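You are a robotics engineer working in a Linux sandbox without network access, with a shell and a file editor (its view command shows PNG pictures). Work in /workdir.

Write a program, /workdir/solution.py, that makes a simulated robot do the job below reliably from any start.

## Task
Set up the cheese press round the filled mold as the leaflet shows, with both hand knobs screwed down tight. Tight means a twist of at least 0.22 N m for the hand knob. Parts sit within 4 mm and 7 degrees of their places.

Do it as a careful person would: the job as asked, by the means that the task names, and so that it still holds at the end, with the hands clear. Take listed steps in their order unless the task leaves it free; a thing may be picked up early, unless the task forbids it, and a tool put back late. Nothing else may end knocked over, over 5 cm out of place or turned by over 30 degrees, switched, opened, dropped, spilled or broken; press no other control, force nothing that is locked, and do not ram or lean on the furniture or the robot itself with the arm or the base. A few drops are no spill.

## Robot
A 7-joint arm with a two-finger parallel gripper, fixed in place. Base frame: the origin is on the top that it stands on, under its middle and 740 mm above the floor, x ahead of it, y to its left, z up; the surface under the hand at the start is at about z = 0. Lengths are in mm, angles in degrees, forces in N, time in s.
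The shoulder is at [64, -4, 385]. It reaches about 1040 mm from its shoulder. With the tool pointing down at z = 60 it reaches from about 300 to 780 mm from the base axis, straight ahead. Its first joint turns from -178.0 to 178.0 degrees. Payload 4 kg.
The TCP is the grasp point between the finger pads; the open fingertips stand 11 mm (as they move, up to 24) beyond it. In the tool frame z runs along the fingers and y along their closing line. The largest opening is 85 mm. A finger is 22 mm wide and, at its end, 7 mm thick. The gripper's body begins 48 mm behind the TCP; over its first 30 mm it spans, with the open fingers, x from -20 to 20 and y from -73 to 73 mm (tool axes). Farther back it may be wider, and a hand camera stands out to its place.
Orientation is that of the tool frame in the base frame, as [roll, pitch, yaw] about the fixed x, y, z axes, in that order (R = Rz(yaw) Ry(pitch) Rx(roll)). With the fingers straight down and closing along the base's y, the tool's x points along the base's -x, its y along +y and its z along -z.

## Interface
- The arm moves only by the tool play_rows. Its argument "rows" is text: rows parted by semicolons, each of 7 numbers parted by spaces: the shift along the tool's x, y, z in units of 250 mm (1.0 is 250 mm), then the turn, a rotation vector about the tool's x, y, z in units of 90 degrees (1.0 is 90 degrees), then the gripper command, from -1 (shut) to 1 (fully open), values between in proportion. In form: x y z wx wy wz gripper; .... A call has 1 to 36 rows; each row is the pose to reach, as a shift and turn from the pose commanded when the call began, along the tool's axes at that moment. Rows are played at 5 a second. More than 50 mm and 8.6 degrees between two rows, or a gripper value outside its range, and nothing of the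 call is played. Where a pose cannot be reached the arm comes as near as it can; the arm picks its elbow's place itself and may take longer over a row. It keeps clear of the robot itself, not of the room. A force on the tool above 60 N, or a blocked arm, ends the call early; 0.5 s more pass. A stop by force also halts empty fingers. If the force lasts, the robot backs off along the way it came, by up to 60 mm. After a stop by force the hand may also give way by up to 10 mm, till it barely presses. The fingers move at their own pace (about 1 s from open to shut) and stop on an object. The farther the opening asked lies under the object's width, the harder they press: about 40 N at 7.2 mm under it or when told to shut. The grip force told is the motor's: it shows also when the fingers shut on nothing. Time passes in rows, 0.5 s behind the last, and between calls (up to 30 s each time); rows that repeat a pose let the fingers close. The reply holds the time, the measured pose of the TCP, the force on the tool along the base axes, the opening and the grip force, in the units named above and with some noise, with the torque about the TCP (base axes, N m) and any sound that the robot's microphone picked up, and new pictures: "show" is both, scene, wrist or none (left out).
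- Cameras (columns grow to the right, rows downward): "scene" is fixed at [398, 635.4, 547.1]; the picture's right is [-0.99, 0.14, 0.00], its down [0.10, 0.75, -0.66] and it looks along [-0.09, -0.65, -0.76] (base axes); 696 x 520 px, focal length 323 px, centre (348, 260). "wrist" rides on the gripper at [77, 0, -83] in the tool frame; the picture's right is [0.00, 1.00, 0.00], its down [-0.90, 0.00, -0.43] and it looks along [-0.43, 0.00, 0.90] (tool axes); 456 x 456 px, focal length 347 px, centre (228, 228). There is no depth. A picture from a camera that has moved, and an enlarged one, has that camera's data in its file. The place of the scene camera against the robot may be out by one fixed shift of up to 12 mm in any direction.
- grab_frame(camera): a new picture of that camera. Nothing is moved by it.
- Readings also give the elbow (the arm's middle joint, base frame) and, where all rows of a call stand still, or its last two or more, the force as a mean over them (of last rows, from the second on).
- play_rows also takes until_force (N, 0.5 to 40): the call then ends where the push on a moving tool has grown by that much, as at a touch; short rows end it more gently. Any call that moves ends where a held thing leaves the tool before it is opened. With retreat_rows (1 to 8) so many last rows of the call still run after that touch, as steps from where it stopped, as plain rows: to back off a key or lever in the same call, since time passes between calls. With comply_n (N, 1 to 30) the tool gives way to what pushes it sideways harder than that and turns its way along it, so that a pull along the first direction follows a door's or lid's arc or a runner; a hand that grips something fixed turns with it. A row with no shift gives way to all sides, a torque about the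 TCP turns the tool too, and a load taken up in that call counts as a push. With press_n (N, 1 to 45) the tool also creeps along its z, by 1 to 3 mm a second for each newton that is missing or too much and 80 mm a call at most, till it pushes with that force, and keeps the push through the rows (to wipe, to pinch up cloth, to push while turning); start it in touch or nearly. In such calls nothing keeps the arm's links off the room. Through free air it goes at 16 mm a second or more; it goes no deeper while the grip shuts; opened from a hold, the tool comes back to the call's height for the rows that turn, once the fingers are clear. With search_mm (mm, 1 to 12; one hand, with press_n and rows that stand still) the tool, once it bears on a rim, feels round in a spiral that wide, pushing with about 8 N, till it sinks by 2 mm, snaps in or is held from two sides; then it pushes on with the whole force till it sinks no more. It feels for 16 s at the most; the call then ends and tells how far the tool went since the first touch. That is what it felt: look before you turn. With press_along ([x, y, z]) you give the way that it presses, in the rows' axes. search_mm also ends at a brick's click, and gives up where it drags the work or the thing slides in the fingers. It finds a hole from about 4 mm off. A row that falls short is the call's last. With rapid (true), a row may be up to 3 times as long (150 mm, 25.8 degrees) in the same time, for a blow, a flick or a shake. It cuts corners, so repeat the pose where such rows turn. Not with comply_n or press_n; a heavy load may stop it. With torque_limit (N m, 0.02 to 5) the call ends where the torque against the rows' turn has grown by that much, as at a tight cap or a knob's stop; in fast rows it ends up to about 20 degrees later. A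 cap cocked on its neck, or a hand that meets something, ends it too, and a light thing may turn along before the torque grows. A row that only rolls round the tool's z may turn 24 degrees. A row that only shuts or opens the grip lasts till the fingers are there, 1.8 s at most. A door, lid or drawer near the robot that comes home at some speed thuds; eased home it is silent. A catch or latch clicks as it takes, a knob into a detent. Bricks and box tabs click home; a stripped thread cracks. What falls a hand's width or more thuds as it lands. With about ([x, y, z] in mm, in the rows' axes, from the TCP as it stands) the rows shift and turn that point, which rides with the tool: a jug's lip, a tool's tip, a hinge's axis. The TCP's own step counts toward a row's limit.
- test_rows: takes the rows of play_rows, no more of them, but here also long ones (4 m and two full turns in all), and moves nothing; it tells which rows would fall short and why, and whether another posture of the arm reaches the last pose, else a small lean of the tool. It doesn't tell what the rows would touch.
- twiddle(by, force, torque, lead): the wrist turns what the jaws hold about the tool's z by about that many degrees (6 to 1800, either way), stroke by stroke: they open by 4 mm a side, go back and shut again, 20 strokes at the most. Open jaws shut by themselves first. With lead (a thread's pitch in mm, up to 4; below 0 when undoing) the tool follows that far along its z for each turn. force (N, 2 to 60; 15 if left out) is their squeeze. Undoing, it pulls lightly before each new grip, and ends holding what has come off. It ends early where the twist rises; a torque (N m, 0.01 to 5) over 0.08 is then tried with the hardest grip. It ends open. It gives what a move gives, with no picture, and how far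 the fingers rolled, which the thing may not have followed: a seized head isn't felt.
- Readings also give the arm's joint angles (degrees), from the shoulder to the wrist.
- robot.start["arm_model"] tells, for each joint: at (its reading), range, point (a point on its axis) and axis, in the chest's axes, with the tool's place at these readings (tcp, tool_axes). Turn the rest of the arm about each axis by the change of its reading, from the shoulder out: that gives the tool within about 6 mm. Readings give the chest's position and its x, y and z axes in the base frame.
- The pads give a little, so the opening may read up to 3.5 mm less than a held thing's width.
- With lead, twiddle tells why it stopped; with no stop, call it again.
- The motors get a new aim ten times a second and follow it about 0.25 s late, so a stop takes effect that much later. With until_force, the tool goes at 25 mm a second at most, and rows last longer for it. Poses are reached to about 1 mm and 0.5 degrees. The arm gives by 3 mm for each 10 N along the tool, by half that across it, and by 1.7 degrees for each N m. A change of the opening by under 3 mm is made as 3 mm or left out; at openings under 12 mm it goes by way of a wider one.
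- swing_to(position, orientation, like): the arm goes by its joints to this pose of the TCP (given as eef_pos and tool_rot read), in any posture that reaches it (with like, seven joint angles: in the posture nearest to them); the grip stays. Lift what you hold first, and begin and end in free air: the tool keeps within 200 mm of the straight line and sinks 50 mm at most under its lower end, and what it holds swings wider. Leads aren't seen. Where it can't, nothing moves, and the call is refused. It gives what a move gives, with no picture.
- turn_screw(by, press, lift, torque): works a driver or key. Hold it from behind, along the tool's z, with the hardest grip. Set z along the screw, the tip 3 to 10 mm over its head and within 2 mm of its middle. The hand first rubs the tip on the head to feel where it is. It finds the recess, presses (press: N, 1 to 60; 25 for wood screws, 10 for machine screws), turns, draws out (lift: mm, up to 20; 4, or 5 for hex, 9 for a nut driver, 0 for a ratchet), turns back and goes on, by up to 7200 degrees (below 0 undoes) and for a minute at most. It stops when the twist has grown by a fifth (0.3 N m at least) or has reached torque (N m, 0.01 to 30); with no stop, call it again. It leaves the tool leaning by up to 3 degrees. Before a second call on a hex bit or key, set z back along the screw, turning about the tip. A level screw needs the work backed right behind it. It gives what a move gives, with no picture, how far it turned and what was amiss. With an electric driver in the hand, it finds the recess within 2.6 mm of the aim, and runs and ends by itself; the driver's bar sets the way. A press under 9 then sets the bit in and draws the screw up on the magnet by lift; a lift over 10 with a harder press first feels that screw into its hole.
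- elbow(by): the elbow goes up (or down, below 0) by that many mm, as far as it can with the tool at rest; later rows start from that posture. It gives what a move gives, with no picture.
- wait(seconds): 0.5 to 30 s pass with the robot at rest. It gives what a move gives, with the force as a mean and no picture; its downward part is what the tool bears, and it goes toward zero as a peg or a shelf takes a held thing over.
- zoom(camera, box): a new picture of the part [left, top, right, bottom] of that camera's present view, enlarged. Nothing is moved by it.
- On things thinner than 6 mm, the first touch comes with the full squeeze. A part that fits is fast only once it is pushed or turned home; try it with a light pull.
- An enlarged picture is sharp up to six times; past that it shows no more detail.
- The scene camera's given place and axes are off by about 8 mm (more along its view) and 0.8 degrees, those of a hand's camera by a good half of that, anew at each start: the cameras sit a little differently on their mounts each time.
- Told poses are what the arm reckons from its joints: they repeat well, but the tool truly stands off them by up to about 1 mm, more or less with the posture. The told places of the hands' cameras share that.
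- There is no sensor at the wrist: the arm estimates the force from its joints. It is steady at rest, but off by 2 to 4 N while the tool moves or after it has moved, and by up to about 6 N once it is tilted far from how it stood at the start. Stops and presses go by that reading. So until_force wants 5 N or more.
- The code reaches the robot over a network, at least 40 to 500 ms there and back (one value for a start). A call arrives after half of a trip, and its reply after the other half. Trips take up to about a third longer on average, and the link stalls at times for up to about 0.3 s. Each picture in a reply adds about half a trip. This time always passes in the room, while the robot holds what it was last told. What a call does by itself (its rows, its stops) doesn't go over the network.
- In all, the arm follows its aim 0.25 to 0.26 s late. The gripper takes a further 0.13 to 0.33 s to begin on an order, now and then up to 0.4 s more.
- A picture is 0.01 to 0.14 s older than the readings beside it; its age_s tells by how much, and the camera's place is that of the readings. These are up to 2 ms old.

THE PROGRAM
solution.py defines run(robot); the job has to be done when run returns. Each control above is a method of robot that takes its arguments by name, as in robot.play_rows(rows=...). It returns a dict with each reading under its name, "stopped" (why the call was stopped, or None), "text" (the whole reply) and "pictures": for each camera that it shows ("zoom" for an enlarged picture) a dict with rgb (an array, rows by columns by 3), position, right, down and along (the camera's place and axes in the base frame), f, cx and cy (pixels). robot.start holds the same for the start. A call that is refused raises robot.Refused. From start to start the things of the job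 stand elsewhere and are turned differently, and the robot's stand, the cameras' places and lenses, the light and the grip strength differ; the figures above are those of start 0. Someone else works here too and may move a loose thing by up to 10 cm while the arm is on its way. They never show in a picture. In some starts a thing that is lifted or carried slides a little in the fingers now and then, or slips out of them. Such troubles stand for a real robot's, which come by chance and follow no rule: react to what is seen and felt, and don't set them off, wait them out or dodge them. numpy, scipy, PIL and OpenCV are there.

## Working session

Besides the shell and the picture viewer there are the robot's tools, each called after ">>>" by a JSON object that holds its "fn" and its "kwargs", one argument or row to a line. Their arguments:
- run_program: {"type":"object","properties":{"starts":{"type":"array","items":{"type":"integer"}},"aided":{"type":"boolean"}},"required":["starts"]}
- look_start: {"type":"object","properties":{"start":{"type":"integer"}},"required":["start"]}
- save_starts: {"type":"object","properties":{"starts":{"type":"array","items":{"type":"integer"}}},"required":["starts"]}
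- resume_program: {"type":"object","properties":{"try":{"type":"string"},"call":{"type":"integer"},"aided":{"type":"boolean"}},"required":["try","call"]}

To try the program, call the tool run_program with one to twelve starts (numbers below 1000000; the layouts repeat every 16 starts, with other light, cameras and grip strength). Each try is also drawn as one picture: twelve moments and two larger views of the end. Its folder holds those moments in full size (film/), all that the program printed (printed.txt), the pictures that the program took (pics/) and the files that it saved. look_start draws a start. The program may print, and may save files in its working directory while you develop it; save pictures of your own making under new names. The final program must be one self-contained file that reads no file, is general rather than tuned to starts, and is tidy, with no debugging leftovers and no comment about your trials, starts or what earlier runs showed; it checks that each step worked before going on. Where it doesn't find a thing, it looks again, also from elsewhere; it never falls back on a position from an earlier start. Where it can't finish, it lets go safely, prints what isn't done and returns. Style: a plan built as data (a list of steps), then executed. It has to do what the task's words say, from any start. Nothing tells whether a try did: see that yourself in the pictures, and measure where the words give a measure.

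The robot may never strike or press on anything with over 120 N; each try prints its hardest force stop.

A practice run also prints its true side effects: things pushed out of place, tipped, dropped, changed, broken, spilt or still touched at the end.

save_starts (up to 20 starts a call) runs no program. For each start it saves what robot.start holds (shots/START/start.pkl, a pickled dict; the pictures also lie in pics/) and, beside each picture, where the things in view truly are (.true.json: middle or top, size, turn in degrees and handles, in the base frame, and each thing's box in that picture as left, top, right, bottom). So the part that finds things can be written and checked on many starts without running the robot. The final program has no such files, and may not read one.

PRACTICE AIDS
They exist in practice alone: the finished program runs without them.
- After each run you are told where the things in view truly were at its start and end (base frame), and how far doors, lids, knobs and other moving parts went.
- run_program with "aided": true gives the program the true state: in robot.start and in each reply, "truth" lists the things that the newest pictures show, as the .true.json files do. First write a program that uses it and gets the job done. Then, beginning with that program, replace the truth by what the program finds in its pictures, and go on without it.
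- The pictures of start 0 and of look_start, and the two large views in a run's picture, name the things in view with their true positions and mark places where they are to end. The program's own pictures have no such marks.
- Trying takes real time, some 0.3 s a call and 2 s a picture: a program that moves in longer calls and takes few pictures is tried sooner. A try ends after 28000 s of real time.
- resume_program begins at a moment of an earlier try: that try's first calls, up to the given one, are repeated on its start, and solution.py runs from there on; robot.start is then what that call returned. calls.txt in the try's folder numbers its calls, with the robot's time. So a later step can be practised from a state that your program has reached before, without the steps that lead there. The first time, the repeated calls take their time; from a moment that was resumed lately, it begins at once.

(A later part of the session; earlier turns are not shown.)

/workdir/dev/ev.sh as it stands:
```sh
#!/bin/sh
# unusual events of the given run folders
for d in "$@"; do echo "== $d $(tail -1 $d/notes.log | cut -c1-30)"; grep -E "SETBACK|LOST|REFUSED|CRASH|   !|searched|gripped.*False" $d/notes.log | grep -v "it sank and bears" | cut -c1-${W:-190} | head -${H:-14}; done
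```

>>> {"fn": "run_program", "kwargs": {
  "starts": [49,51,52,55,58,61,63,48,50,53,54,57],
  "aided": true
}}

```text
start 49: the program ran to its end; ended at 877 s after 298 calls; force stops 0; side effects: none; picture: runs/015_start49/film.png
truly, at the start (base frame, mm): whey pan middle [169.0, 586.0, 10.0], turned -99.0 degrees; filled cheese mold middle [538.0, 499.0, 39.0], turned 25.0 degrees; follower middle [138.0, 293.0, 19.0], turned -116.0 degrees; pusher block middle [298.0, 47.0, 23.0], turned -134.0 degrees; pressure bar middle [475.0, 172.0, 9.0], turned 76.0 degrees; press spring middle [208.0, 483.0, 17.0], turned -178.0 degrees; thrust collar middle [411.0, -72.0, 6.0], turned -4.0 degrees; press spring middle [504.0, 312.0, 17.0], turned 142.0 degrees; thrust collar middle [353.0, 172.0, 6.0], turned 82.0 degrees; hand knob middle [388.0, 621.0, 12.0], turned -1.0 degrees; hand knob middle [304.0, 740.0, 12.0], turned -78.0 degrees
truly, at the end (base frame, mm): whey pan middle [360.0, 428.0, 43.0], turned -94.0 degrees; filled cheese mold middle [360.0, 428.0, 76.0], turned 62.0 degrees; follower middle [360.0, 427.0, 105.0], turned -145.0 degrees; pusher block middle [360.0, 427.0, 121.0], turned -96.0 degrees; pressure bar middle [361.0, 427.0, 153.0], turned 90.0 degrees; press spring middle [361.0, 517.0, 180.0], turned 167.0 degrees; thrust collar middle [360.0, 338.0, 201.0], turned 58.0 degrees; press spring middle [361.0, 339.0, 179.0], turned 151.0 degrees; thrust collar middle [359.0, 518.0, 202.0], turned 110.0 degrees; hand knob middle [360.0, 338.0, 218.0], turned 107.0 degrees; hand knob middle [360.0, 518.0, 219.0], turned -83.0 degrees; cheese press base middle [360.0, 428.0, 108.0], turned -90.0 degrees
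The cheese press is set up and both hand knobs are tight.

start 51: the program ran to its end; ended at 1070 s after 330 calls; force stops 0; side effects: none; picture: runs/015_start51/film.png
truly, at the start (base frame, mm): whey pan middle [229.0, 255.0, 10.0], turned -103.0 degrees; filled cheese mold middle [490.0, 306.0, 39.0], turned 81.0 degrees; follower middle [103.0, -254.0, 19.0], turned -109.0 degrees; pusher block middle [295.0, -182.0, 23.0], turned 127.0 degrees; pressure bar middle [422.0, -319.0, 9.0], turned 65.0 degrees; press spring middle [492.0, -61.0, 17.0], turned -133.0 degrees; thrust collar middle [219.0, -232.0, 6.0], turned 130.0 degrees; press spring middle [554.0, -165.0, 17.0], turned 99.0 degrees; thrust collar middle [276.0, -275.0, 6.0], turned -34.0 degrees; hand knob middle [353.0, 304.0, 12.0], turned -120.0 degrees; hand knob middle [296.0, 417.0, 12.0], turned 84.0 degrees; cheese press leaflet middle [690.0, -289.0, 133.0], turned -89.0 degrees
truly, at the end (base frame, mm): whey pan middle [361.0, 28.0, 43.0], turned 92.0 degrees; filled cheese mold middle [361.0, 29.0, 75.0], turned 127.0 degrees; follower middle [360.0, 27.0, 105.0], turned -26.0 degrees; pusher block middle [360.0, 27.0, 121.0], turned -150.0 degrees; pressure bar middle [359.0, 28.0, 153.0], turned -90.0 degrees; press spring middle [361.0, -62.0, 179.0], turned -130.0 degrees; thrust collar middle [359.0, 119.0, 202.0], turned -161.0 degrees; press spring middle [360.0, 118.0, 179.0], turned 163.0 degrees; thrust collar middle [360.0, -62.0, 202.0], turned 2.0 degrees; hand knob middle [360.0, -62.0, 219.0], turned 75.0 degrees; hand knob middle [360.0, 118.0, 219.0], turned -137.0 degrees; cheese press base middle [360.0, 28.0, 108.0], turned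 -90.0 degrees
The cheese press is set up and both hand knobs are tight.

start 52: the program ran to its end; ended at 943 s after 312 calls; force stops 0; side effects: none; picture: runs/015_start52/film.png
truly, at the start (base frame, mm): whey pan middle [370.0, 146.0, 10.0], turned 123.0 degrees; filled cheese mold middle [631.0, 149.0, 39.0], turned -176.0 degrees; follower middle [428.0, -191.0, 19.0], turned -95.0 degrees; pusher block middle [563.0, -247.0, 23.0], turned 54.0 degrees; pressure bar middle [775.0, -227.0, 9.0], turned -135.0 degrees; press spring middle [893.0, -271.0, 17.0], turned -103.0 degrees; thrust collar middle [511.0, -291.0, 6.0], turned -38.0 degrees; press spring middle [720.0, -86.0, 17.0], turned 91.0 degrees; thrust collar middle [648.0, -127.0, 6.0], turned 163.0 degrees; hand knob middle [311.0, 272.0, 12.0], turned 97.0 degrees; hand knob middle [151.0, 273.0, 12.0], turned 98.0 degrees; cheese press base middle [518.0, -8.0, 108.0], turned -45.0 degrees
truly, at the end (base frame, mm): whey pan middle [518.0, -7.0, 43.0], turned 12.0 degrees; filled cheese mold middle [518.0, -8.0, 75.0], turned 132.0 degrees; follower middle [519.0, -8.0, 105.0], turned -65.0 degrees; pusher block middle [520.0, -7.0, 121.0], turned 76.0 degrees; pressure bar middle [518.0, -8.0, 153.0], turned -45.0 degrees; press spring middle [455.0, 55.0, 180.0], turned -62.0 degrees; thrust collar middle [583.0, -72.0, 201.0], turned -26.0 degrees; press spring middle [583.0, -72.0, 179.0], turned 93.0 degrees; thrust collar middle [454.0, 54.0, 202.0], turned 179.0 degrees; hand knob middle [454.0, 55.0, 219.0], turned 70.0 degrees; hand knob middle [582.0, -72.0, 218.0], turned 96.0 degrees; cheese press base middle [518.0, -9.0, 108.0], turned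 -45.0 degrees
The cheese press is set up and both hand knobs are tight.

start 55: the program ran to its end; ended at 862 s after 265 calls; force stops 0; side effects: none; picture: runs/015_start55/film.png
truly, at the start (base frame, mm): whey pan middle [127.0, 385.0, 10.0], turned -143.0 degrees; filled cheese mold middle [338.0, 446.0, 39.0], turned -137.0 degrees; follower middle [368.0, -225.0, 19.0], turned 175.0 degrees; pusher block middle [714.0, -204.0, 23.0], turned -123.0 degrees; pressure bar middle [684.0, -20.0, 9.0], turned 177.0 degrees; press spring middle [563.0, 231.0, 17.0], turned -145.0 degrees; thrust collar middle [567.0, -95.0, 6.0], turned -136.0 degrees; press spring middle [561.0, 26.0, 17.0], turned -62.0 degrees; thrust collar middle [780.0, -125.0, 6.0], turned -78.0 degrees; hand knob middle [346.0, 295.0, 12.0], turned -130.0 degrees; hand knob middle [459.0, 305.0, 12.0], turned -151.0 degrees; cheese press base middle [412.0, 98.0, 108.0], turned -45.0 degrees; cheese press leaflet middle [853.0, 114.0, 133.0], turned -45.0 degrees
truly, at the end (base frame, mm): whey pan middle [412.0, 98.0, 42.0], turned 76.0 degrees; filled cheese mold middle [411.0, 99.0, 75.0], turned 125.0 degrees; follower middle [412.0, 100.0, 105.0], turned -132.0 degrees; pusher block middle [411.0, 100.0, 121.0], turned -108.0 degrees; pressure bar middle [411.0, 98.0, 153.0], turned 135.0 degrees; press spring middle [349.0, 163.0, 179.0], turned -151.0 degrees; thrust collar middle [476.0, 34.0, 202.0], turned -131.0 degrees; press spring middle [475.0, 35.0, 179.0], turned -5.0 degrees; thrust collar middle [348.0, 162.0, 202.0], turned -43.0 degrees; hand knob middle [475.0, 34.0, 219.0], turned 35.0 degrees; hand knob middle [348.0, 161.0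, 219.0], turned 66.0 degrees; cheese press base middle [412.0, 98.0, 108.0], turned -45.0 degrees
The cheese press is set up and both hand knobs are tight.

start 58: the program ran to its end; ended at 939 s after 265 calls; force stops 0; side effects: none; picture: runs/015_start58/film.png
truly, at the start (base frame, mm): whey pan middle [172.0, -306.0, 10.0], turned 14.0 degrees; filled cheese mold middle [576.0, -181.0, 39.0], turned 167.0 degrees; follower middle [197.0, -473.0, 19.0], turned -13.0 degrees; pusher block middle [167.0, -661.0, 23.0], turned 10.0 degrees; pressure bar middle [407.0, -607.0, 9.0], turned -53.0 degrees; press spring middle [420.0, -421.0, 17.0], turned 133.0 degrees; thrust collar middle [310.0, -429.0, 6.0], turned -91.0 degrees; press spring middle [431.0, -463.0, 17.0], turned -158.0 degrees; thrust collar middle [290.0, -513.0, 6.0], turned -60.0 degrees; hand knob middle [311.0, -53.0, 12.0], turned 19.0 degrees; hand knob middle [315.0, 181.0, 12.0], turned 47.0 degrees; cheese press base middle [360.0, -222.0, 108.0], turned -90.0 degrees
truly, at the end (base frame, mm): whey pan middle [359.0, -221.0, 42.0], turned -34.0 degrees; filled cheese mold middle [359.0, -221.0, 75.0], turned 97.0 degrees; follower middle [361.0, -222.0, 105.0], turned 32.0 degrees; pusher block middle [361.0, -222.0, 121.0], turned 47.0 degrees; pressure bar middle [360.0, -222.0, 153.0], turned -90.0 degrees; press spring middle [360.0, -133.0, 179.0], turned 149.0 degrees; thrust collar middle [360.0, -311.0, 202.0], turned -77.0 degrees; press spring middle [361.0, -313.0, 179.0], turned -154.0 degrees; thrust collar middle [360.0, -132.0, 202.0], turned -21.0 degrees; hand knob middle [360.0, -312.0, 219.0], turned 116.0 degrees; hand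 knob middle [360.0, -132.0, 219.0], turned -159.0 degrees; cheese press base middle [360.0, -222.0, 108.0], turned -90.0 degrees
The cheese press is set up and both hand knobs are tight.

start 61: the program ran to its end; ended at 1092 s after 413 calls; force stops 0; side effects: none; picture: runs/015_start61/film.png
truly, at the start (base frame, mm): whey pan middle [504.0, 423.0, 10.0], turned -149.0 degrees; filled cheese mold middle [735.0, 126.0, 39.0], turned -60.0 degrees; follower middle [305.0, 167.0, 19.0], turned -130.0 degrees; pusher block middle [168.0, -32.0, 23.0], turned 128.0 degrees; pressure bar middle [383.0, -135.0, 9.0], turned 61.0 degrees; press spring middle [168.0, 201.0, 17.0], turned -167.0 degrees; thrust collar middle [303.0, -52.0, 6.0], turned 179.0 degrees; press spring middle [598.0, 40.0, 17.0], turned -168.0 degrees; thrust collar middle [532.0, -42.0, 6.0], turned -130.0 degrees; hand knob middle [912.0, 445.0, 12.0], turned -135.0 degrees; hand knob middle [699.0, 334.0, 12.0], turned -5.0 degrees; cheese press leaflet middle [563.0, -267.0, 133.0], turned -135.0 degrees; cheese press base middle [557.0, 189.0, 108.0], turned -135.0 degrees
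truly, at the end (base frame, mm): whey pan middle [558.0, 190.0, 42.0], turned -134.0 degrees; filled cheese mold middle [557.0, 190.0, 75.0], turned -30.0 degrees; follower middle [559.0, 189.0, 105.0], turned -168.0 degrees; pusher block middle [559.0, 189.0, 121.0], turned 143.0 degrees; pressure bar middle [558.0, 189.0, 153.0], turned 45.0 degrees; press spring middle [494.0, 127.0, 179.0], turned 159.0 degrees; thrust collar middle [494.0, 125.0, 201.0], turned -150.0 degrees; press spring middle [621.0, 252.0, 179.0], turned -147.0 degrees; thrust collar middle [622.0, 253.0, 202.0], turned -102.0 degrees; hand knob middle [621.0, 253.0, 219.0], turned 155.0 degrees; hand knob middle [494.0, 126.0, 218.0], turned 124.0 degrees; cheese press base middle [557.0, 189.0, 108.0], turned -135.0 degrees
The cheese press is set up and both hand knobs are tight.

start 63: the program ran to its end; ended at 988 s after 301 calls; force stops 0; side effects: none; picture: runs/015_start63/film.png
truly, at the start (base frame, mm): whey pan middle [52.0, 295.0, 10.0], turned -26.0 degrees; filled cheese mold middle [190.0, 576.0, 39.0], turned -53.0 degrees; follower middle [356.0, -32.0, 19.0], turned 46.0 degrees; pusher block middle [172.0, 8.0, 23.0], turned 56.0 degrees; pressure bar middle [402.0, -181.0, 9.0], turned 19.0 degrees; press spring middle [439.0, 42.0, 17.0], turned 6.0 degrees; thrust collar middle [417.0, 279.0, 6.0], turned 123.0 degrees; press spring middle [625.0, 36.0, 17.0], turned 28.0 degrees; thrust collar middle [514.0, 136.0, 6.0], turned -64.0 degrees; hand knob middle [119.0, 499.0, 12.0], turned 135.0 degrees; hand knob middle [150.0, 382.0, 12.0], turned -91.0 degrees; cheese press base middle [305.0, 204.0, 108.0], turned -45.0 degrees
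truly, at the end (base frame, mm): whey pan middle [307.0, 204.0, 43.0], turned -167.0 degrees; filled cheese mold middle [306.0, 204.0, 75.0], turned -166.0 degrees; follower middle [306.0, 204.0, 105.0], turned 99.0 degrees; pusher block middle [307.0, 204.0, 121.0], turned 41.0 degrees; pressure bar middle [307.0, 204.0, 153.0], turned -45.0 degrees; press spring middle [371.0, 140.0, 179.0], turned 28.0 degrees; thrust collar middle [370.0, 140.0, 201.0], turned 114.0 degrees; press spring middle [243.0, 266.0, 180.0], turned 95.0 degrees; thrust collar middle [242.0, 268.0, 202.0], turned -19.0 degrees; hand knob middle [242.0, 267.0, 219.0], turned 81.0 degrees; hand knob middle [369.0, 140.0, 218.0], turned 8.0 degrees; cheese press base middle [305.0, 204.0, 108.0], turned -45.0 degrees
The cheese press is set up and both hand knobs are tight.

start 48: the program ran to its end; ended at 997 s after 330 calls; force stops 0; side effects: none; picture: runs/015_start48/film.png
truly, at the start (base frame, mm): whey pan middle [131.0, 309.0, 10.0], turned 7.0 degrees; filled cheese mold middle [-65.0, 380.0, 39.0], turned -105.0 degrees; follower middle [464.0, 148.0, 19.0], turned 159.0 degrees; pusher block middle [691.0, 122.0, 23.0], turned -43.0 degrees; pressure bar middle [712.0, 418.0, 9.0], turned -166.0 degrees; press spring middle [569.0, 490.0, 17.0], turned 154.0 degrees; thrust collar middle [435.0, 481.0, 6.0], turned -13.0 degrees; press spring middle [548.0, 62.0, 17.0], turned -52.0 degrees; thrust collar middle [627.0, 211.0, 6.0], turned -150.0 degrees; hand knob middle [193.0, 568.0, 12.0], turned -84.0 degrees; hand knob middle [282.0, 541.0, 12.0], turned 30.0 degrees; cheese press base middle [372.0, 360.0, 108.0], turned 0.0 degrees
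truly, at the end (base frame, mm): whey pan middle [373.0, 359.0, 43.0], turned -57.0 degrees; filled cheese mold middle [372.0, 359.0, 75.0], turned 150.0 degrees; follower middle [373.0, 360.0, 105.0], turned -179.0 degrees; pusher block middle [373.0, 361.0, 121.0], turned -5.0 degrees; pressure bar middle [373.0, 359.0, 153.0], turned 180.0 degrees; press spring middle [463.0, 362.0, 179.0], turned 152.0 degrees; thrust collar middle [282.0, 359.0, 202.0], turned -43.0 degrees; press spring middle [284.0, 359.0, 180.0], turned -6.0 degrees; hand knob middle [462.0, 360.0, 218.0], turned 20.0 degrees; hand knob middle [282.0, 360.0, 219.0], turned 23.0 degrees; cheese press base middle [372.0, 360.0, 108.0], turned 0.0 degrees
The cheese press is set up and both hand knobs are tight.

start 50: the program ran to its end; ended at 998 s after 322 calls; force stops 0; side effects: none; picture: runs/015_start50/film.png
truly, at the start (base frame, mm): whey pan middle [91.0, 406.0, 10.0], turned -51.0 degrees; filled cheese mold middle [225.0, 623.0, 39.0], turned -47.0 degrees; follower middle [359.0, -80.0, 19.0], turned -28.0 degrees; pusher block middle [259.0, 40.0, 23.0], turned 81.0 degrees; pressure bar middle [418.0, 304.0, 9.0], turned 120.0 degrees; press spring middle [175.0, 86.0, 17.0], turned 138.0 degrees; thrust collar middle [549.0, -33.0, 6.0], turned -136.0 degrees; press spring middle [528.0, 118.0, 17.0], turned 19.0 degrees; thrust collar middle [697.0, 56.0, 6.0], turned -96.0 degrees; hand knob middle [276.0, 453.0, 12.0], turned -119.0 degrees; hand knob middle [68.0, 599.0, 12.0], turned -154.0 degrees; cheese press base middle [305.0, 204.0, 108.0], turned -45.0 degrees; cheese press leaflet middle [731.0, 227.0, 133.0], turned -44.0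 degrees
truly, at the end (base frame, mm): whey pan middle [306.0, 203.0, 43.0], turned -164.0 degrees; filled cheese mold middle [305.0, 204.0, 75.0], turned -159.0 degrees; follower middle [305.0, 205.0, 105.0], turned 2.0 degrees; pusher block middle [305.0, 205.0, 121.0], turned 67.0 degrees; pressure bar middle [306.0, 205.0, 153.0], turned -45.0 degrees; press spring middle [368.0, 141.0, 179.0], turned 170.0 degrees; thrust collar middle [369.0, 141.0, 202.0], turned -100.0 degrees; press spring middle [242.0, 267.0, 180.0], turned 62.0 degrees; thrust collar middle [241.0, 267.0, 202.0], turned -37.0 degrees; hand knob middle [242.0, 267.0, 219.0], turned -175.0 degrees; hand knob middle [369.0, 140.0, 219.0], turned -44.0 degrees; cheese press base middle [305.0, 204.0, 108.0], turned -45.0 degrees
The cheese press is set up and both hand knobs are tight.

start 53: the program ran to its end; ended at 844 s after 267 calls; force stops 0; side effects: none; picture: runs/015_start53/film.png
truly, at the start (base frame, mm): whey pan middle [214.0, 275.0, 10.0], turned -61.0 degrees; filled cheese mold middle [583.0, 56.0, 39.0], turned 25.0 degrees; follower middle [167.0, -230.0, 19.0], turned 151.0 degrees; pusher block middle [331.0, -197.0, 23.0], turned 64.0 degrees; pressure bar middle [470.0, -304.0, 9.0], turned -91.0 degrees; press spring middle [401.0, -177.0, 17.0], turned -105.0 degrees; thrust collar middle [396.0, -281.0, 6.0], turned 156.0 degrees; press spring middle [329.0, -270.0, 17.0], turned -121.0 degrees; thrust collar middle [529.0, -87.0, 6.0], turned 42.0 degrees; hand knob middle [351.0, 434.0, 12.0], turned 168.0 degrees; hand knob middle [440.0, 407.0, 12.0], turned -150.0 degrees; cheese press base middle [360.0, 28.0, 108.0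], turned -90.0 degrees
truly, at the end (base frame, mm): whey pan middle [360.0, 28.0, 43.0], turned -30.0 degrees; filled cheese mold middle [361.0, 30.0, 76.0], turned 102.0 degrees; follower middle [361.0, 29.0, 106.0], turned -141.0 degrees; pusher block middle [361.0, 29.0, 122.0], turned 148.0 degrees; pressure bar middle [360.0, 28.0, 153.0], turned 90.0 degrees; press spring middle [360.0, 118.0, 180.0], turned -56.0 degrees; thrust collar middle [360.0, 118.0, 202.0], turned -151.0 degrees; press spring middle [359.0, -61.0, 179.0], turned -94.0 degrees; thrust collar middle [360.0, -62.0, 202.0], turned 54.0 degrees; hand knob middle [360.0, -62.0, 219.0], turned -97.0 degrees; hand knob middle [360.0, 118.0, 219.0], turned -176.0 degrees; cheese press base middle [360.0, 28.0, 108.0], turned -90.0 degrees
The cheese press is set up and both hand knobs are tight.

start 54: the program ran to its end; ended at 962 s after 330 calls; force stops 0; side effects: none; picture: runs/015_start54/film.png
truly, at the start (base frame, mm): whey pan middle [332.0, 558.0, 10.0], turned -105.0 degrees; filled cheese mold middle [444.0, 731.0, 39.0], turned -115.0 degrees; follower middle [304.0, 124.0, 19.0], turned 101.0 degrees; pusher block middle [216.0, -28.0, 23.0], turned -16.0 degrees; pressure bar middle [395.0, 6.0, 9.0], turned -164.0 degrees; press spring middle [409.0, 142.0, 17.0], turned 45.0 degrees; thrust collar middle [233.0, 339.0, 6.0], turned -36.0 degrees; press spring middle [463.0, 109.0, 17.0], turned -13.0 degrees; thrust collar middle [314.0, -133.0, 6.0], turned -98.0 degrees; hand knob middle [495.0, 461.0, 12.0], turned 85.0 degrees; hand knob middle [297.0, 695.0, 12.0], turned -135.0 degrees; cheese press base middle [360.0, 328.0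, 108.0], turned -90.0 degrees
truly, at the end (base frame, mm): whey pan middle [361.0, 328.0, 43.0], turned -91.0 degrees; filled cheese mold middle [362.0, 327.0, 76.0], turned -69.0 degrees; follower middle [361.0, 328.0, 105.0], turned 116.0 degrees; pusher block middle [361.0, 327.0, 121.0], turned 43.0 degrees; pressure bar middle [360.0, 328.0, 153.0], turned -90.0 degrees; press spring middle [361.0, 418.0, 180.0], turned 112.0 degrees; thrust collar middle [360.0, 238.0, 201.0], turned -164.0 degrees; press spring middle [360.0, 238.0, 179.0], turned -7.0 degrees; thrust collar middle [360.0, 418.0, 202.0], turned -5.0 degrees; hand knob middle [361.0, 418.0, 219.0], turned 101.0 degrees; hand knob middle [360.0, 238.0, 218.0], turned -8.0 degrees; cheese press base middle [360.0, 328.0, 108.0], turned -90.0 degrees
The cheese press is set up and both hand knobs are tight.

start 57: the program ran to its end; ended at 757 s after 846 calls; force stops 0; side effects: none; picture: runs/015_start57/film.png
truly, at the start (base frame, mm): whey pan middle [166.0, 364.0, 10.0], turned -22.0 degrees; filled cheese mold middle [351.0, 519.0, 39.0], turned 164.0 degrees; follower middle [360.0, -128.0, 19.0], turned -164.0 degrees; pusher block middle [220.0, 14.0, 23.0], turned -14.0 degrees; pressure bar middle [699.0, -53.0, 9.0], turned 153.0 degrees; press spring middle [499.0, -81.0, 17.0], turned -98.0 degrees; thrust collar middle [565.0, 147.0, 6.0], turned -27.0 degrees; press spring middle [491.0, 279.0, 17.0], turned 175.0 degrees; thrust collar middle [592.0, -151.0, 6.0], turned 123.0 degrees; hand knob middle [-65.0, 401.0, 12.0], turned -49.0 degrees; hand knob middle [437.0, 309.0, 12.0], turned 130.0 degrees; cheese press base middle [341.0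, 168.0, 108.0], turned -45.0 degrees
truly, at the end (base frame, mm): whey pan middle [341.0, 169.0, 43.0], turned -168.0 degrees; filled cheese mold middle [341.0, 169.0, 76.0], turned 66.0 degrees; follower middle [342.0, 170.0, 106.0], turned -126.0 degrees; pusher block middle [342.0, 169.0, 122.0], turned -29.0 degrees; pressure bar middle [341.0, 168.0, 154.0], turned 135.0 degrees; press spring middle [405.0, 106.0, 180.0], turned -92.0 degrees; thrust collar middle [277.0, 231.0, 202.0], turned 3.0 degrees; press spring middle [278.0, 231.0, 180.0], turned -136.0 degrees; thrust collar middle [405.0, 105.0, 203.0], turned 150.0 degrees; hand knob middle [-65.0, 401.0, 12.0], turned -49.0 degrees; hand knob middle [277.0, 232.0, 221.0], turned -121.0 degrees; cheese press base middle [341.0, 168.0, 108.0], turned -45.0 degrees
Not done: hand knob screwed onto the second rod; both hand knobs tight.
```

```bash
cd /workdir/runs && W=150 H=12 sh ../dev/ev.sh 015_start*; grep -E "survey" 015_start57/notes.log | cut -c1-420
```

```text
== 015_start48 [997 c330 p69] cpu 29.19
[101 c50 p17] SETBACK the whey pan is not between the fingers
[105 c54 p18] SETBACK the whey pan is not where it was
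[247 c134 p36] gripped pressure bar 35.9 False -0.0
[249 c135 p36]    ! ['stopped in row 6: the held thing left the tool; the commanded pose is now the measured one']
[249 c135 p36] SETBACK the pressure bar did not come up
[251 c136 p36] LOST pressure bar [712.87 416.86  25.18]
[268 c147 p39] gripped pressure bar 35.9 False -0.0
[278 c150 p39]    ! ['stopped in row 35: the held thing left the tool; the commanded pose is now the measured one']
[278 c150 p39] SETBACK the way was cut short
[280 c151 p39] LOST pressure bar [ 46.74 466.65  60.65]
[325 c172 p43] searched 142.75 [-0.53 -0.22]
[364 c191 p47] searched 156.75 [ 0.38 -1.89]
== 015_start49 [877 c298 p60] cpu 23.14
[134 c85 p23] gripped pusher block 48.4 False 0.0
[230 c145 p35] searched 175.82 [0.62 0.6 ]
[240 c148 p35] searched 154.68 [1.12 0.8 ]
[340 c214 p50] gripped hand knob 40.4 False -0.0
== 015_start50 [998 c322 p62] cpu 21.12
[148 c89 p23] gripped pusher block 47.1 False 0.0
[261 c149 p35] searched 157.18 [ 0.57 -0.73]
[276 c159 p38] gripped spring 17.5 False 0.0
[318 c182 p42] searched 176.01 [-0.63  0.13]
[326 c185 p42] searched 155.61 [-2.53 -1.37]
[342 c192 p43] SETBACK the spring does not sit at its place
[356 c200 p44] searched 175.26 [-1.04  0.32]
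[378 c203 p44]    ! ['mean force: [-0.03, -1.45, 6.85]', 'the tool went since the first touch: [-2.1, -0.1, -0.7]']
[378 c203 p44] searched 154.26 [-2.94  0.22]
== 015_start51 [1070 c330 p68] cpu 24.19
[251 c124 p31] SETBACK the spring is not between the fingers
[278 c138 p35] SETBACK the spring is not between the fingers
[292 c145 p37] SETBACK the spring is not where it was
[345 c169 p42] searched 154.76 [-1.33 -1.46]
[362 c176 p43] SETBACK the spring does not sit at its place
== 015_start52 [943 c312 p63] cpu 22.04
[169 c98 p26] SETBACK the pressure bar is not between the fingers
[188 c110 p29] gripped pressure bar 36.0 False 0.0
[250 c143 p36] gripped spring 18.0 False -0.0
== 015_start53 [844 c267 p53] cpu 19.95
[261 c145 p35]    ! ['mean force: [-0.79, -2.01, 6.04]', 'the tool went since the first touch: [-2.2, -0.7, -0.7]']
[261 c145 p35] searched 157.17 [-1.75 -0.62]
[297 c165 p39] searched 191.98 [ 0.06 -1.8 ]
== 015_start54 [962 c330 p65] cpu 23.77
[82 c42 p12]    ! ['mean force: [0.17, -0.58, 5.24]', 'the tool went since the first touch: [2.7, -8.2, -0.4]']
[82 c42 p12] searched 38.0 [ 3.21 -7.62]
[94 c49 p13] SETBACK the whey pan does not sit at its place
[120 c57 p14]    ! ['mean force: [-1.29, -0.38, 5.32]', 'the tool went since the first touch: [0.5, -0.2, -0.4]']
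[120 c57 p14] searched 36.25 [0.64 0.44]
[136 c67 p17] gripped filled mold 5.2 False -0.0
[217 c116 p28] gripped pusher block 48.6 False 0.0
[295 c158 p36] searched 144.09 [1.01 1.58]
[330 c177 p40] searched 156.51 [ 0.81 -0.37]
[630 c268 p58] gripped hand knob 40.2 False -0.0
== 015_start55 [862 c265 p54] cpu 19.41
[268 c152 p36] searched 155.76 [-1.07  1.93]
== 015_start57 [756 c846 p51] cpu 79.28
[147 c87 p23] gripped pusher block 48.4 False 0.0
[306 c166 p39]    ! ['mean force: [2.14, -1.01, 7.03]', 'the tool went since the first touch: [3.4, 0.4, -1.3]']
[306 c166 p39] searched 163.59 [4.59 1.12]
[343 c186 p43] searched 191.78 [-0.12 -1.03]
[575 c295 p51] SETBACK found no way there
[593 c356 p51] SETBACK found no way there
[610 c417 p51] SETBACK found no way there
[628 c478 p51] SETBACK found no way there
[645 c539 p51] SETBACK found no way there
[663 c600 p51] SETBACK found no way there
[681 c661 p51] SETBACK found no way there
[700 c722 p51] SETBACK found no way there
== 015_start58 [939 c265 p55] cpu 20.4
[79 c45 p14] SETBACK the filled mold is not where it was
[262 c132 p33]    ! ['mean force: [-1.5, 0.53, 6.28]', 'the tool went since the first touch: [-2.8, 2.0, -1.3]']
[262 c132 p33] searched 155.45 [-2.07  1.52]
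== 015_start61 [1092 c413 p85] cpu 31.78
[144 c91 p25] gripped pusher block 48.4 False 0.0
[228 c141 p36] gripped spring 17.2 False 0.0
[232 c144 p36]    ! ['stopped in row 11: the held thing left the tool; the commanded pose is now the measured one']
[232 c144 p36] SETBACK the way was cut short
[234 c145 p36] LOST spring [247.1  272.85  40.4 ]
[276 c170 p42] searched 176.89 [-0.11  1.09]
[288 c173 p42] searched 156.38 [-2.91 -0.61]
[314 c189 p47] gripped spring 18.0 False 0
[352 c213 p52]    ! ['stopped in row 7: the held thing left the tool; the commanded pose is now the measured one']
[352 c213 p52] SETBACK the way was cut short
[353 c214 p52] LOST spring [379.46 273.34  49.5 ]
[397 c239 p58] searched 158.85 [1.36 1.45]
== 015_start63 [988 c301 p60] cpu 25.41
[99 c47 p14]    ! ['mean force: [-1.17, -0.62, 5.92]', 'the tool went since the first touch: [-0.2, 1.3, -2.2]']
[99 c47 p14] searched 33.17 [0.02 1.59]
[179 c96 p25] gripped pusher block 47.6 False 0.0
[296 c156 p37] searched 156.58 [-2.49 -1.11]
[33 c22 p8] survey 440.0 [275. 230.   0.] [('d mold', 351, 519, 0.97), (' block', 221, 14, 0.96), ('llower', 361, -128, 0.96), ('collar', 566, 147, 0.95), ('re bar', 700, -53, 0.93), ('d knob', 437, 310, 0.93), ('collar', 593, -150, 0.92), ('d knob', -65, 401, 0.91), ('ey pan', 165, 364, 0.91), ('spring', 490, 279, 0.9), ('spring', 500, -81, 0.9)]
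```

View /workdir/runs/015_start57/film.png

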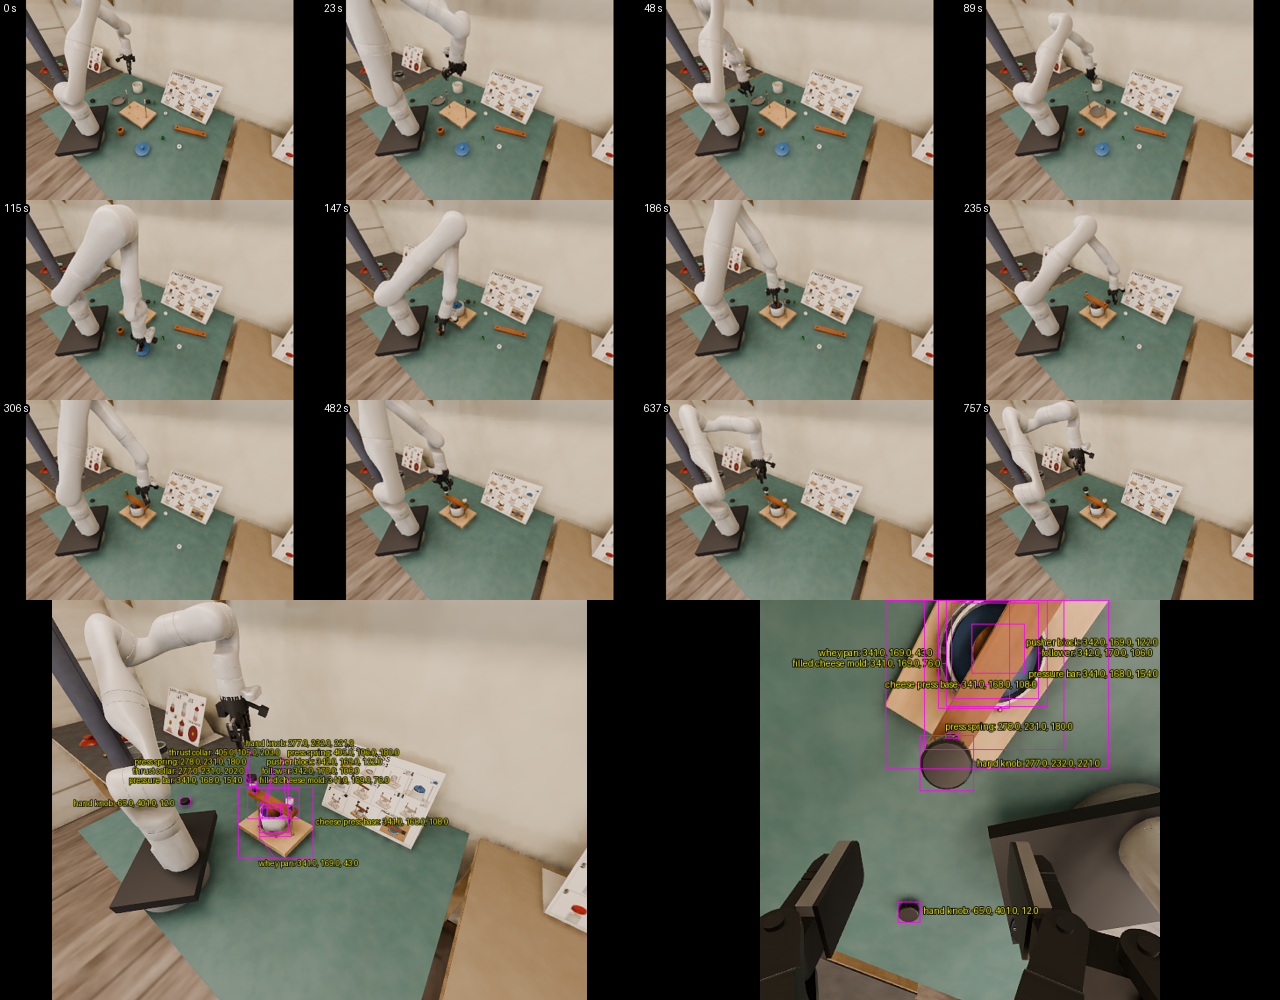

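```bash
cd /workdir/runs && grep -n "test " 015_start57/notes.log | cut -c1-200 | sed -n 1,12p; grep -E "^(23[0-9]|24[0-2]) " 015_start57/calls.log | cut -c1-420 | head -12; ls 015_start57 | grep state; grep -c "test " 015*/notes.log
```

```text
154:[575 c236 p51]    test (row 9: the arm would meet the robot's body; short by 27.0 mm and 5.0 degrees; another posture of the arm reaches the last pose)
155:[575 c237 p51]    test (row 9: the arm would meet the robot's body; short by 27.0 mm and 5.0 degrees; another posture of the arm reaches the last pose)
156:[575 c238 p51]    test (row 13: the arm would meet the robot's body; short by 28.0 mm and 5.0 degrees; another posture of the arm reaches the last pose)
157:[575 c239 p51]    test (row 13: the arm would meet the robot's body; short by 28.0 mm and 5.0 degrees; another posture of the arm reaches the last pose)
158:[575 c240 p51]    test (row 13: the arm would meet the robot's body; short by 28.0 mm and 5.0 degrees; another posture of the arm reaches the last pose)
159:[575 c241 p51]    test (row 8: the arm would meet the robot's body; short by 6.0 mm and 1.0 degrees; another posture of the arm reaches the last pose)
160:[575 c242 p51]    test (row 8: the arm would meet the robot's body; short by 6.0 mm and 1.0 degrees; another posture of the arm reaches the last pose)
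161:[575 c243 p51]    test (row 13: the arm would meet the robot's body; short by 26.0 mm and 5.0 degrees; another posture of the arm reaches the last pose)
162:[575 c244 p51]    test (row 13: the arm would meet the robot's body; short by 26.0 mm and 5.0 degrees; another posture of the arm reaches the last pose)
163:[575 c245 p51]    test (row 13: the arm would meet the robot's body; short by 26.0 mm and 5.0 degrees; another posture of the arm reaches the last pose)
164:[575 c246 p51]    test (row 9: the arm would meet the robot's body; short by 27.0 mm and 5.0 degrees; another posture of the arm reaches the last pose)
165:[575 c247 p51]    test (row 9: the arm would meet the robot's body; short by 27.0 mm and 5.0 degrees; another posture of the arm reaches the last pose)
230 twiddle {'by': 720.0, 'force': 20, 'torque': 0.34, 'lead': 1.25} 544.1 [277.2, 231.6, 239.2] [179.2, -0.6, -118.6] [0.5, -0.3, 0.0] [-0.05, 0.25, -0.09] 60.5 0.1 [61.3, 16.5, 18.9, 123.9, -8.8, 41.6, -155.0] ['mean force: [0.58, -0.39, 0.08]', 'fingers rolled: 720.0', 'strokes: 5']
231 play_rows {'rows': 2} 545.2 [276.8, 231.6, 238.1] [-179.9, -0.2, -118.6] [1.0, -0.4, 0.4] [0.06, 0.23, -0.05] 60.5 0.0 [62.5, 16.3, 19.2, 124.6, -7.8, 40.5, -156.6] []
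232 twiddle {'by': 97.18471847862929, 'force': 20, 'torque': 0.34, 'lead': 1.25} 566.1 [277.2, 232.0, 237.8] [-179.7, -0.2, -154.3] [0.5, -0.3, 0.2] [0.05, 0.33, 0.07] 60.5 0.1 [104.1, 46.5, 92.5, 125.6, -51.0, 67.9, -139.8] ['mean force: [0.47, -0.21, 0.26]', 'fingers rolled: 97.0', 'strokes: 5']
233 play_rows {'rows': 2} 567.2 [277.2, 232.0, 237.8] [-179.7, -0.2, -154.3] [0.6, -0.3, 0.3] [0.08, 0.33, 0.07] 60.5 0.1 [104.1, 46.5, 92.5, 125.6, -51.0, 67.9, -139.8] ['mean force: [0.49, -0.34, 0.22]']
234 play_rows {'rows': 6} 569.7 [276.8, 231.9, 308.1] [-179.7, -0.2, -154.3] [-1.2, 0.4, 0.6] [-0.1, -0.03, -0.16] 60.5 0.1 [105.9, 54.0, 112.0, 118.6, -48.3, 89.1, -134.8] []
235 play_rows {'rows': 22} 574.8 [277.3, 232.3, 307.6] [179.7, -0.1, -13.1] [-1.1, 0.6, 0.9] [-0.03, 0.04, -0.06] 60.5 0.0 [106.4, 52.8, 110.9, 118.7, -47.8, 87.6, 5.4] []
236 test_rows {'rows': 26} None None None None None None None None ["would fall short: row 9, 10, 11, 12, 13, 14, 15, 16, 17, 18, 19, 20, 21, 22, 23, 24, 25, 26 (row 9: the arm would meet the robot's body; short by 27.0 mm and 5.0 degrees; another posture of the arm reaches the last pose)"]
237 test_rows {'rows': 30} None None None None None None None None ["would fall short: row 9, 10, 11, 12, 13, 14, 15, 16, 17, 18, 19, 20, 21, 22, 23, 24, 25, 26, 27, 28, 29, 30 (row 9: the arm would meet the robot's body; short by 27.0 mm and 5.0 degrees; another posture of the arm reaches the last pose)"]
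238 test_rows {'rows': 30} None None None None None None None None ["would fall short: row 13, 14, 15, 16, 17, 18, 19, 20, 21, 22, 23, 24, 25, 26, 27, 28, 29, 30 (row 13: the arm would meet the robot's body; short by 28.0 mm and 5.0 degrees; another posture of the arm reaches the last pose)"]
239 test_rows {'rows': 34} None None None None None None None None ["would fall short: row 13, 14, 15, 16, 17, 18, 19, 20, 21, 22, 23, 24, 25, 26, 27, 28, 29, 30, 31, 32, 33, 34 (row 13: the arm would meet the robot's body; short by 28.0 mm and 5.0 degrees; another posture of the arm reaches the last pose)"]
240 test_rows {'rows': 34} None None None None None None None None ["would fall short: row 13, 14, 15, 16, 17, 18, 19, 20, 21, 22, 23, 24, 25, 26, 27, 28, 29, 30, 31, 32, 33, 34 (row 13: the arm would meet the robot's body; short by 28.0 mm and 5.0 degrees; another posture of the arm reaches the last pose)"]
241 test_rows {'rows': 26} None None None None None None None None ["would fall short: row 8, 9, 10, 11, 12, 13, 14, 15, 16, 17, 18, 19, 20, 21, 22, 23, 24, 25, 26 (row 8: the arm would meet the robot's body; short by 6.0 mm and 1.0 degrees; another posture of the arm reaches the last pose)"]
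state000.pkl
state016.pkl
state022.pkl
state043.pkl
state061.pkl
state080.pkl
state112.pkl
state131.pkl
state148.pkl
state169.pkl
state189.pkl
state208.pkl
state235.pkl
state845.pkl
015_start48/notes.log:0
015_start49/notes.log:0
015_start50/notes.log:0
015_start51/notes.log:0
015_start52/notes.log:0
015_start53/notes.log:0
015_start54/notes.log:0
015_start55/notes.log:0
015_start57/notes.log:600
015_start58/notes.log:0
015_start61/notes.log:0
015_start63/notes.log:0
```

```bash
cd /workdir/runs && for s in 57 55 54; do echo == $s; grep -B1 -E " twiddle " 015_start$s/calls.log | grep -v '^--' | python3 -c "
import sys,re
for l in sys.stdin:
    j=re.findall(r'\[([^\[\]]*)\]',l); J=[x for x in j if x.count(',')==6][0]
    print(l.split()[0],l.split()[1],re.findall(r\"'by': ([\d.]{1,5})\",l),J,re.findall(r'rolled: [\d.]+|strokes: \d+',l))
"; done; python3 - <<'EOF'
import pickle
s=pickle.load(open('/workdir/shots/9/start.pkl','rb')); print(s['arm_model']['range'], s['elbow'], s['joint angles'])
EOF
```

```text
== 57
227 play_rows [] 74.8, 17.1, 33.9, 124.5, -13.0, 42.1, -151.0 []
228 twiddle ['720.0'] 62.9, 16.4, 19.7, 124.0, -7.8, 41.2, -156.9 ['rolled: 720.0', 'strokes: 5']
229 play_rows [] 62.7, 16.0, 19.6, 124.4, -8.0, 40.8, -156.7 []
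230 twiddle ['720.0'] 61.3, 16.5, 18.9, 123.9, -8.8, 41.6, -155.0 ['rolled: 720.0', 'strokes: 5']
231 play_rows [] 62.5, 16.3, 19.2, 124.6, -7.8, 40.5, -156.6 []
232 twiddle ['97.18'] 104.1, 46.5, 92.5, 125.6, -51.0, 67.9, -139.8 ['rolled: 97.0', 'strokes: 5']
== 55
207 play_rows [] 44.0, 17.0, 18.3, 121.7, -7.4, 42.7, -147.6 []
208 twiddle ['720.0'] 72.6, 24.8, 58.7, 122.3, -28.8, 49.1, -122.8 ['rolled: 720.0', 'strokes: 5']
209 twiddle ['720.0'] 73.5, 25.6, 60.3, 122.5, -30.2, 49.2, -121.5 ['rolled: 720.0', 'strokes: 5']
210 play_rows [] 74.9, 25.4, 60.8, 123.3, -29.9, 47.7, -122.2 []
211 twiddle ['521.1'] 71.7, 24.2, 56.5, 123.3, -28.2, 46.6, -105.1 ['rolled: 521.0', 'strokes: 4']
234 play_rows [] 50.6, 45.4, 76.2, 107.6, -48.0, 68.1, -136.2 []
235 twiddle ['720.0'] 43.5, 35.7, 58.7, 107.8, -36.2, 57.4, -147.5 ['rolled: 720.0', 'strokes: 5']
236 twiddle ['720.0'] 39.1, 33.3, 51.8, 107.6, -32.5, 55.3, -151.4 ['rolled: 720.0', 'strokes: 5']
237 twiddle ['509.2'] 34.2, 30.6, 43.0, 107.9, -26.7, 51.8, -126.5 ['rolled: 509.0', 'strokes: 4']
244 play_rows [] 11.6, 26.4, 10.0, 107.1, -6.2, 47.0, 1.6 []
245 twiddle ['450.0'] 35.1, 31.4, 44.3, 107.6, -27.3, 52.3, -110.3 ['rolled: 181.0', 'strokes: 3']
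252 play_rows [] 34.9, 17.6, 7.2, 121.9, -3.2, 41.1, 4.5 []
253 twiddle ['450.0'] 57.8, 19.6, 36.5, 122.8, -17.2, 42.7, -109.9 ['rolled: 184.0', 'strokes: 3']
260 play_rows [] 20.3, 27.2, 22.1, 107.3, -13.4, 48.1, 8.5 []
261 twiddle ['450.0'] 21.6, 27.4, 24.1, 107.5, -14.9, 48.1, 0.0 ['rolled: 7.0', 'strokes: 2']
== 54
253 play_rows [] 88.0, 48.9, 63.2, 87.8, -45.2, 72.2, -141.4 []
254 twiddle ['720.0'] 76.6, 40.0, 37.9, 87.4, -26.5, 61.7, -156.1 ['rolled: 720.0', 'strokes: 5']
255 play_rows [] 76.7, 40.1, 37.8, 87.9, -26.7, 61.1, -155.9 []
256 twiddle ['720.0'] 73.9, 39.3, 33.6, 87.6, -24.3, 60.2, -157.9 ['rolled: 720.0', 'strokes: 5']
257 play_rows [] 74.4, 39.6, 33.7, 87.8, -24.0, 59.9, -158.4 []
258 twiddle ['296.2'] 64.0, 37.4, 16.4, 86.9, -11.8, 57.7, -104.4 ['rolled: 296.0', 'strokes: 3']
295 play_rows [] 63.4, 24.2, 34.2, 112.9, -17.8, 47.9, -141.3 []
296 twiddle ['720.0'] 72.2, 26.4, 45.9, 113.2, -23.8, 50.2, -135.6 ['rolled: 720.0', 'strokes: 5']
297 play_rows [] 70.8, 27.2, 45.1, 113.5, -25.0, 49.5, -134.1 []
298 twiddle ['720.0'] 72.0, 26.7, 45.5, 114.3, -24.6, 48.5, -135.3 ['rolled: 720.0', 'strokes: 5']
299 play_rows [] 70.2, 27.3, 44.7, 113.8, -25.6, 49.1, -133.8 []
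300 twiddle ['312.1'] 62.5, 24.8, 33.2, 113.9, -19.0, 46.6, -93.1 ['rolled: 312.0', 'strokes: 3']
308 play_rows [] 45.7, 23.0, 10.3, 112.9, -5.9, 44.6, 13.3 []
309 twiddle ['450.0'] 58.5, 24.0, 27.3, 113.9, -15.4, 45.3, -67.0 ['rolled: 450.0', 'strokes: 4']
317 play_rows [] 55.9, 36.9, 2.8, 86.7, -1.8, 56.7, 7.2 []
318 twiddle ['450.0'] 62.8, 37.2, 14.3, 87.1, -10.2, 57.0, -50.5 ['rolled: 222.0', 'strokes: 4']
325 play_rows [] 42.3, 23.1, 5.6, 113.0, -3.0, 44.0, 9.9 []
326 twiddle ['450.0'] 43.4, 22.9, 6.8, 113.2, -3.8, 43.9, 3.7 ['rolled: 1.0', 'strokes: 2']
[[-175.0, 175.0], [-126.0, 126.0], [-175.0, 175.0], [2.0, 145.0], [-175.0, 175.0], [-117.0, 117.0], [-175.0, 175.0]] [281.1, -33.0, 741.9] [-6.7, 32.6, -41.7, 89.6, 23.0, 66.7, 140.2]
```

```bash
cd /workdir/runs && cat 015*/notes.log | grep -E "in hand|placed" | awk '/in hand/{k=$6} /placed/{print k, $0}' | sort -s -k1,1 | python3 -c "
import sys,re,collections,numpy as np
D=collections.defaultdict(list)
for l in sys.stdin:
    k=l.split()[0]; n=[float(x) for x in re.findall(r'-?\d+\.\d*',l[l.index('placed'):])]; D[k].append(n)
np.set_printoptions(precision=2,suppress=True,linewidth=200)
for k,v in D.items():
    v=np.array(v); print(k,len(v),'score',np.sort(v[:,0])[:4],'colour',np.sort(v[:,1])[:4],'err',np.sort(np.linalg.norm(v[:,2:5],axis=1))[-5:],'moved',np.sort(np.linalg.norm(v[:,5:8],axis=1))[-4:])
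"; grep -A14 -E "gripped spring" 015_start50/notes.log | sed -n 14,60p | grep -vE "STEP|measured" | cut -c1-140 | tail -24; grep -B9 -A12 "does not sit" 015_start54/notes.log | cut -c1-140
```

```text
filled 12 score [0.79 0.8  0.84 0.86] colour [0.8  0.8  0.81 0.82] err [0.96 1.05 1.28 1.31 1.34] moved [0.63 0.67 0.73 0.74]
follower 12 score [0.83 0.83 0.84 0.85] colour [0.99 0.99 1.   1.  ] err [0.78 0.88 0.9  0.95 1.76] moved [0.7  0.74 0.78 0.95]
pressure 12 score [0.79 0.81 0.82 0.84] colour [0.97 0.98 0.98 0.99] err [0.74 0.84 0.92 0.97 1.3 ] moved [0.54 0.55 0.57 0.6 ]
pusher 12 score [0.96 0.98 0.98 0.98] colour [0.7  0.71 0.71 0.72] err [1.38 1.56 1.67 1.71 2.44] moved [0.62 0.87 1.04 1.04]
spring 26 score [0.3  0.33 0.42 0.45] colour [0.59 0.59 0.6  0.61] err [1.53 1.73 1.84 1.91 2.76] moved [2.31 2.44 3.02 3.24]
thrust 24 score [0.77 0.89 0.91 0.91] colour [0.97 0.98 0.98 0.99] err [0.82 0.94 1.16 1.33 1.74] moved [0.74 1.71 1.99 2.04]
whey 13 score [0.48 0.53 0.54 0.64] colour [0.62 0.8  0.82 0.92] err [1.23 1.28 1.55 1.69 4.19] moved [0.95 1.   1.08 1.13]
[282 c163 p39] in hand spring 0.83 [-2.63  0.27  1.29] [ -0.16 -12.23   0.01]
[298 c173 p41] before closing True 0.65 0.97 [-0.43 -0.62 -0.09]
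[300 c174 p41] gripped spring 17.1 True 0.0
[307 c178 p42] in hand spring 0.85 [-1.73  0.46  1.6 ] [-0.25 -2.77  0.  ]
[307 c178 p42] press 0.89 [-0.19 -0.49  0.06] [ 0.    0.   -0.01]
[310 c180 p42] lined up [ 0.37 -0.17 -0.7 ] [ 0.9 -0.4  0.3]
[312 c181 p42] lowered 214.4 [1.17 0.03] [ 0.7 -0.1  1.4]
[318 c182 p42] searched 176.01 [-0.63  0.13]
[320 c184 p42] lowered 176.31 [-0.23 -0.07] [-0.3 -0.5  0.7]
[326 c185 p42] searched 155.61 [-2.53 -1.37]
[329 c188 p43] press 0.9 [ 0.15 -0.27  0.04] [0.   0.   0.02]
[329 c188 p43] placed 0.33 0.59 [ 0.19 -2.75 -0.05] [ 1.01 -0.69 -0.01] 0.09
[342 c192 p43] lifted off 236.97 [-0.3 -1.3 -1.3]
[342 c192 p43] SETBACK the spring does not sit at its place
[345 c196 p44] in hand spring 0.84 [-0.95  0.02  0.76] [-0.2  -2.48  0.  ]
[58 c36 p12] in hand whey pan 0.75 [-0.44 -1.2   2.63] [ 4.38  0.6  -0.06]
[58 c36 p12] press 0.65 [-0.   -0.03  0.  ] [ 0.    0.   -0.03]
[63 c40 p12] lined up [ 0.11 -0.62 -0.75] [-0.1  0.9 -2. ]
[65 c41 p12] lowered 37.95 [ 0.11 -0.02] [ 0.9 -1.9 -3.8]
[82 c42 p12]    ! ['mean force: [0.17, -0.58, 5.24]', 'the tool went since the first touch: [2.7, -8.2, -0.4]']
[82 c42 p12] searched 38.0 [ 3.21 -7.62]
[86 c45 p13] press 1.0 [ 0.32 -0.33  0.08] [0.  0.  0.1]
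[86 c45 p13] placed 0.48 0.8 [ 2.96  2.96 -0.17] [-0.68  0.35 -0.09] 0.05
[94 c49 p13] lifted off 61.9 [ 1.3  0.8 -3.7]
[94 c49 p13] SETBACK the whey pan does not sit at its place
[98 c53 p14] in hand whey pan 0.79 [ 0.29 -0.15  0.21] [-0.53 -0.36 -0.19]
[98 c53 p14] press 0.7 [ 0.    0.49 -0.  ] [ 0.    0.   -0.05]
[101 c55 p14] lined up [-0.06 -0.36 -0.33] [-1.5  1.8 -2.2]
[103 c56 p14] lowered 36.53 [-0.46  0.44] [-1.5  0.5 -4. ]
[120 c57 p14]    ! ['mean force: [-1.29, -0.38, 5.32]', 'the tool went since the first touch: [0.5, -0.2, -0.4]']
[120 c57 p14] searched 36.25 [0.64 0.44]
[124 c60 p15] press 1.0 [ 0.04 -0.08  0.05] [0.   0.   0.08]
[124 c60 p15] placed 1.0 1.0 [-0.76  0.86  0.  ] [-0.1   0.6   0.06] 0.2
[124 c60 p15] STEP filled mold in the pan
[129 c63 p16] measured filled mold 0.9 0.97 [-1.07  0.11 -0.52]
[134 c66 p17] before closing True 0.97 1.0 [-0.41 -0.21  0.11]
[136 c67 p17] gripped filled mold 5.2 False -0.0
```

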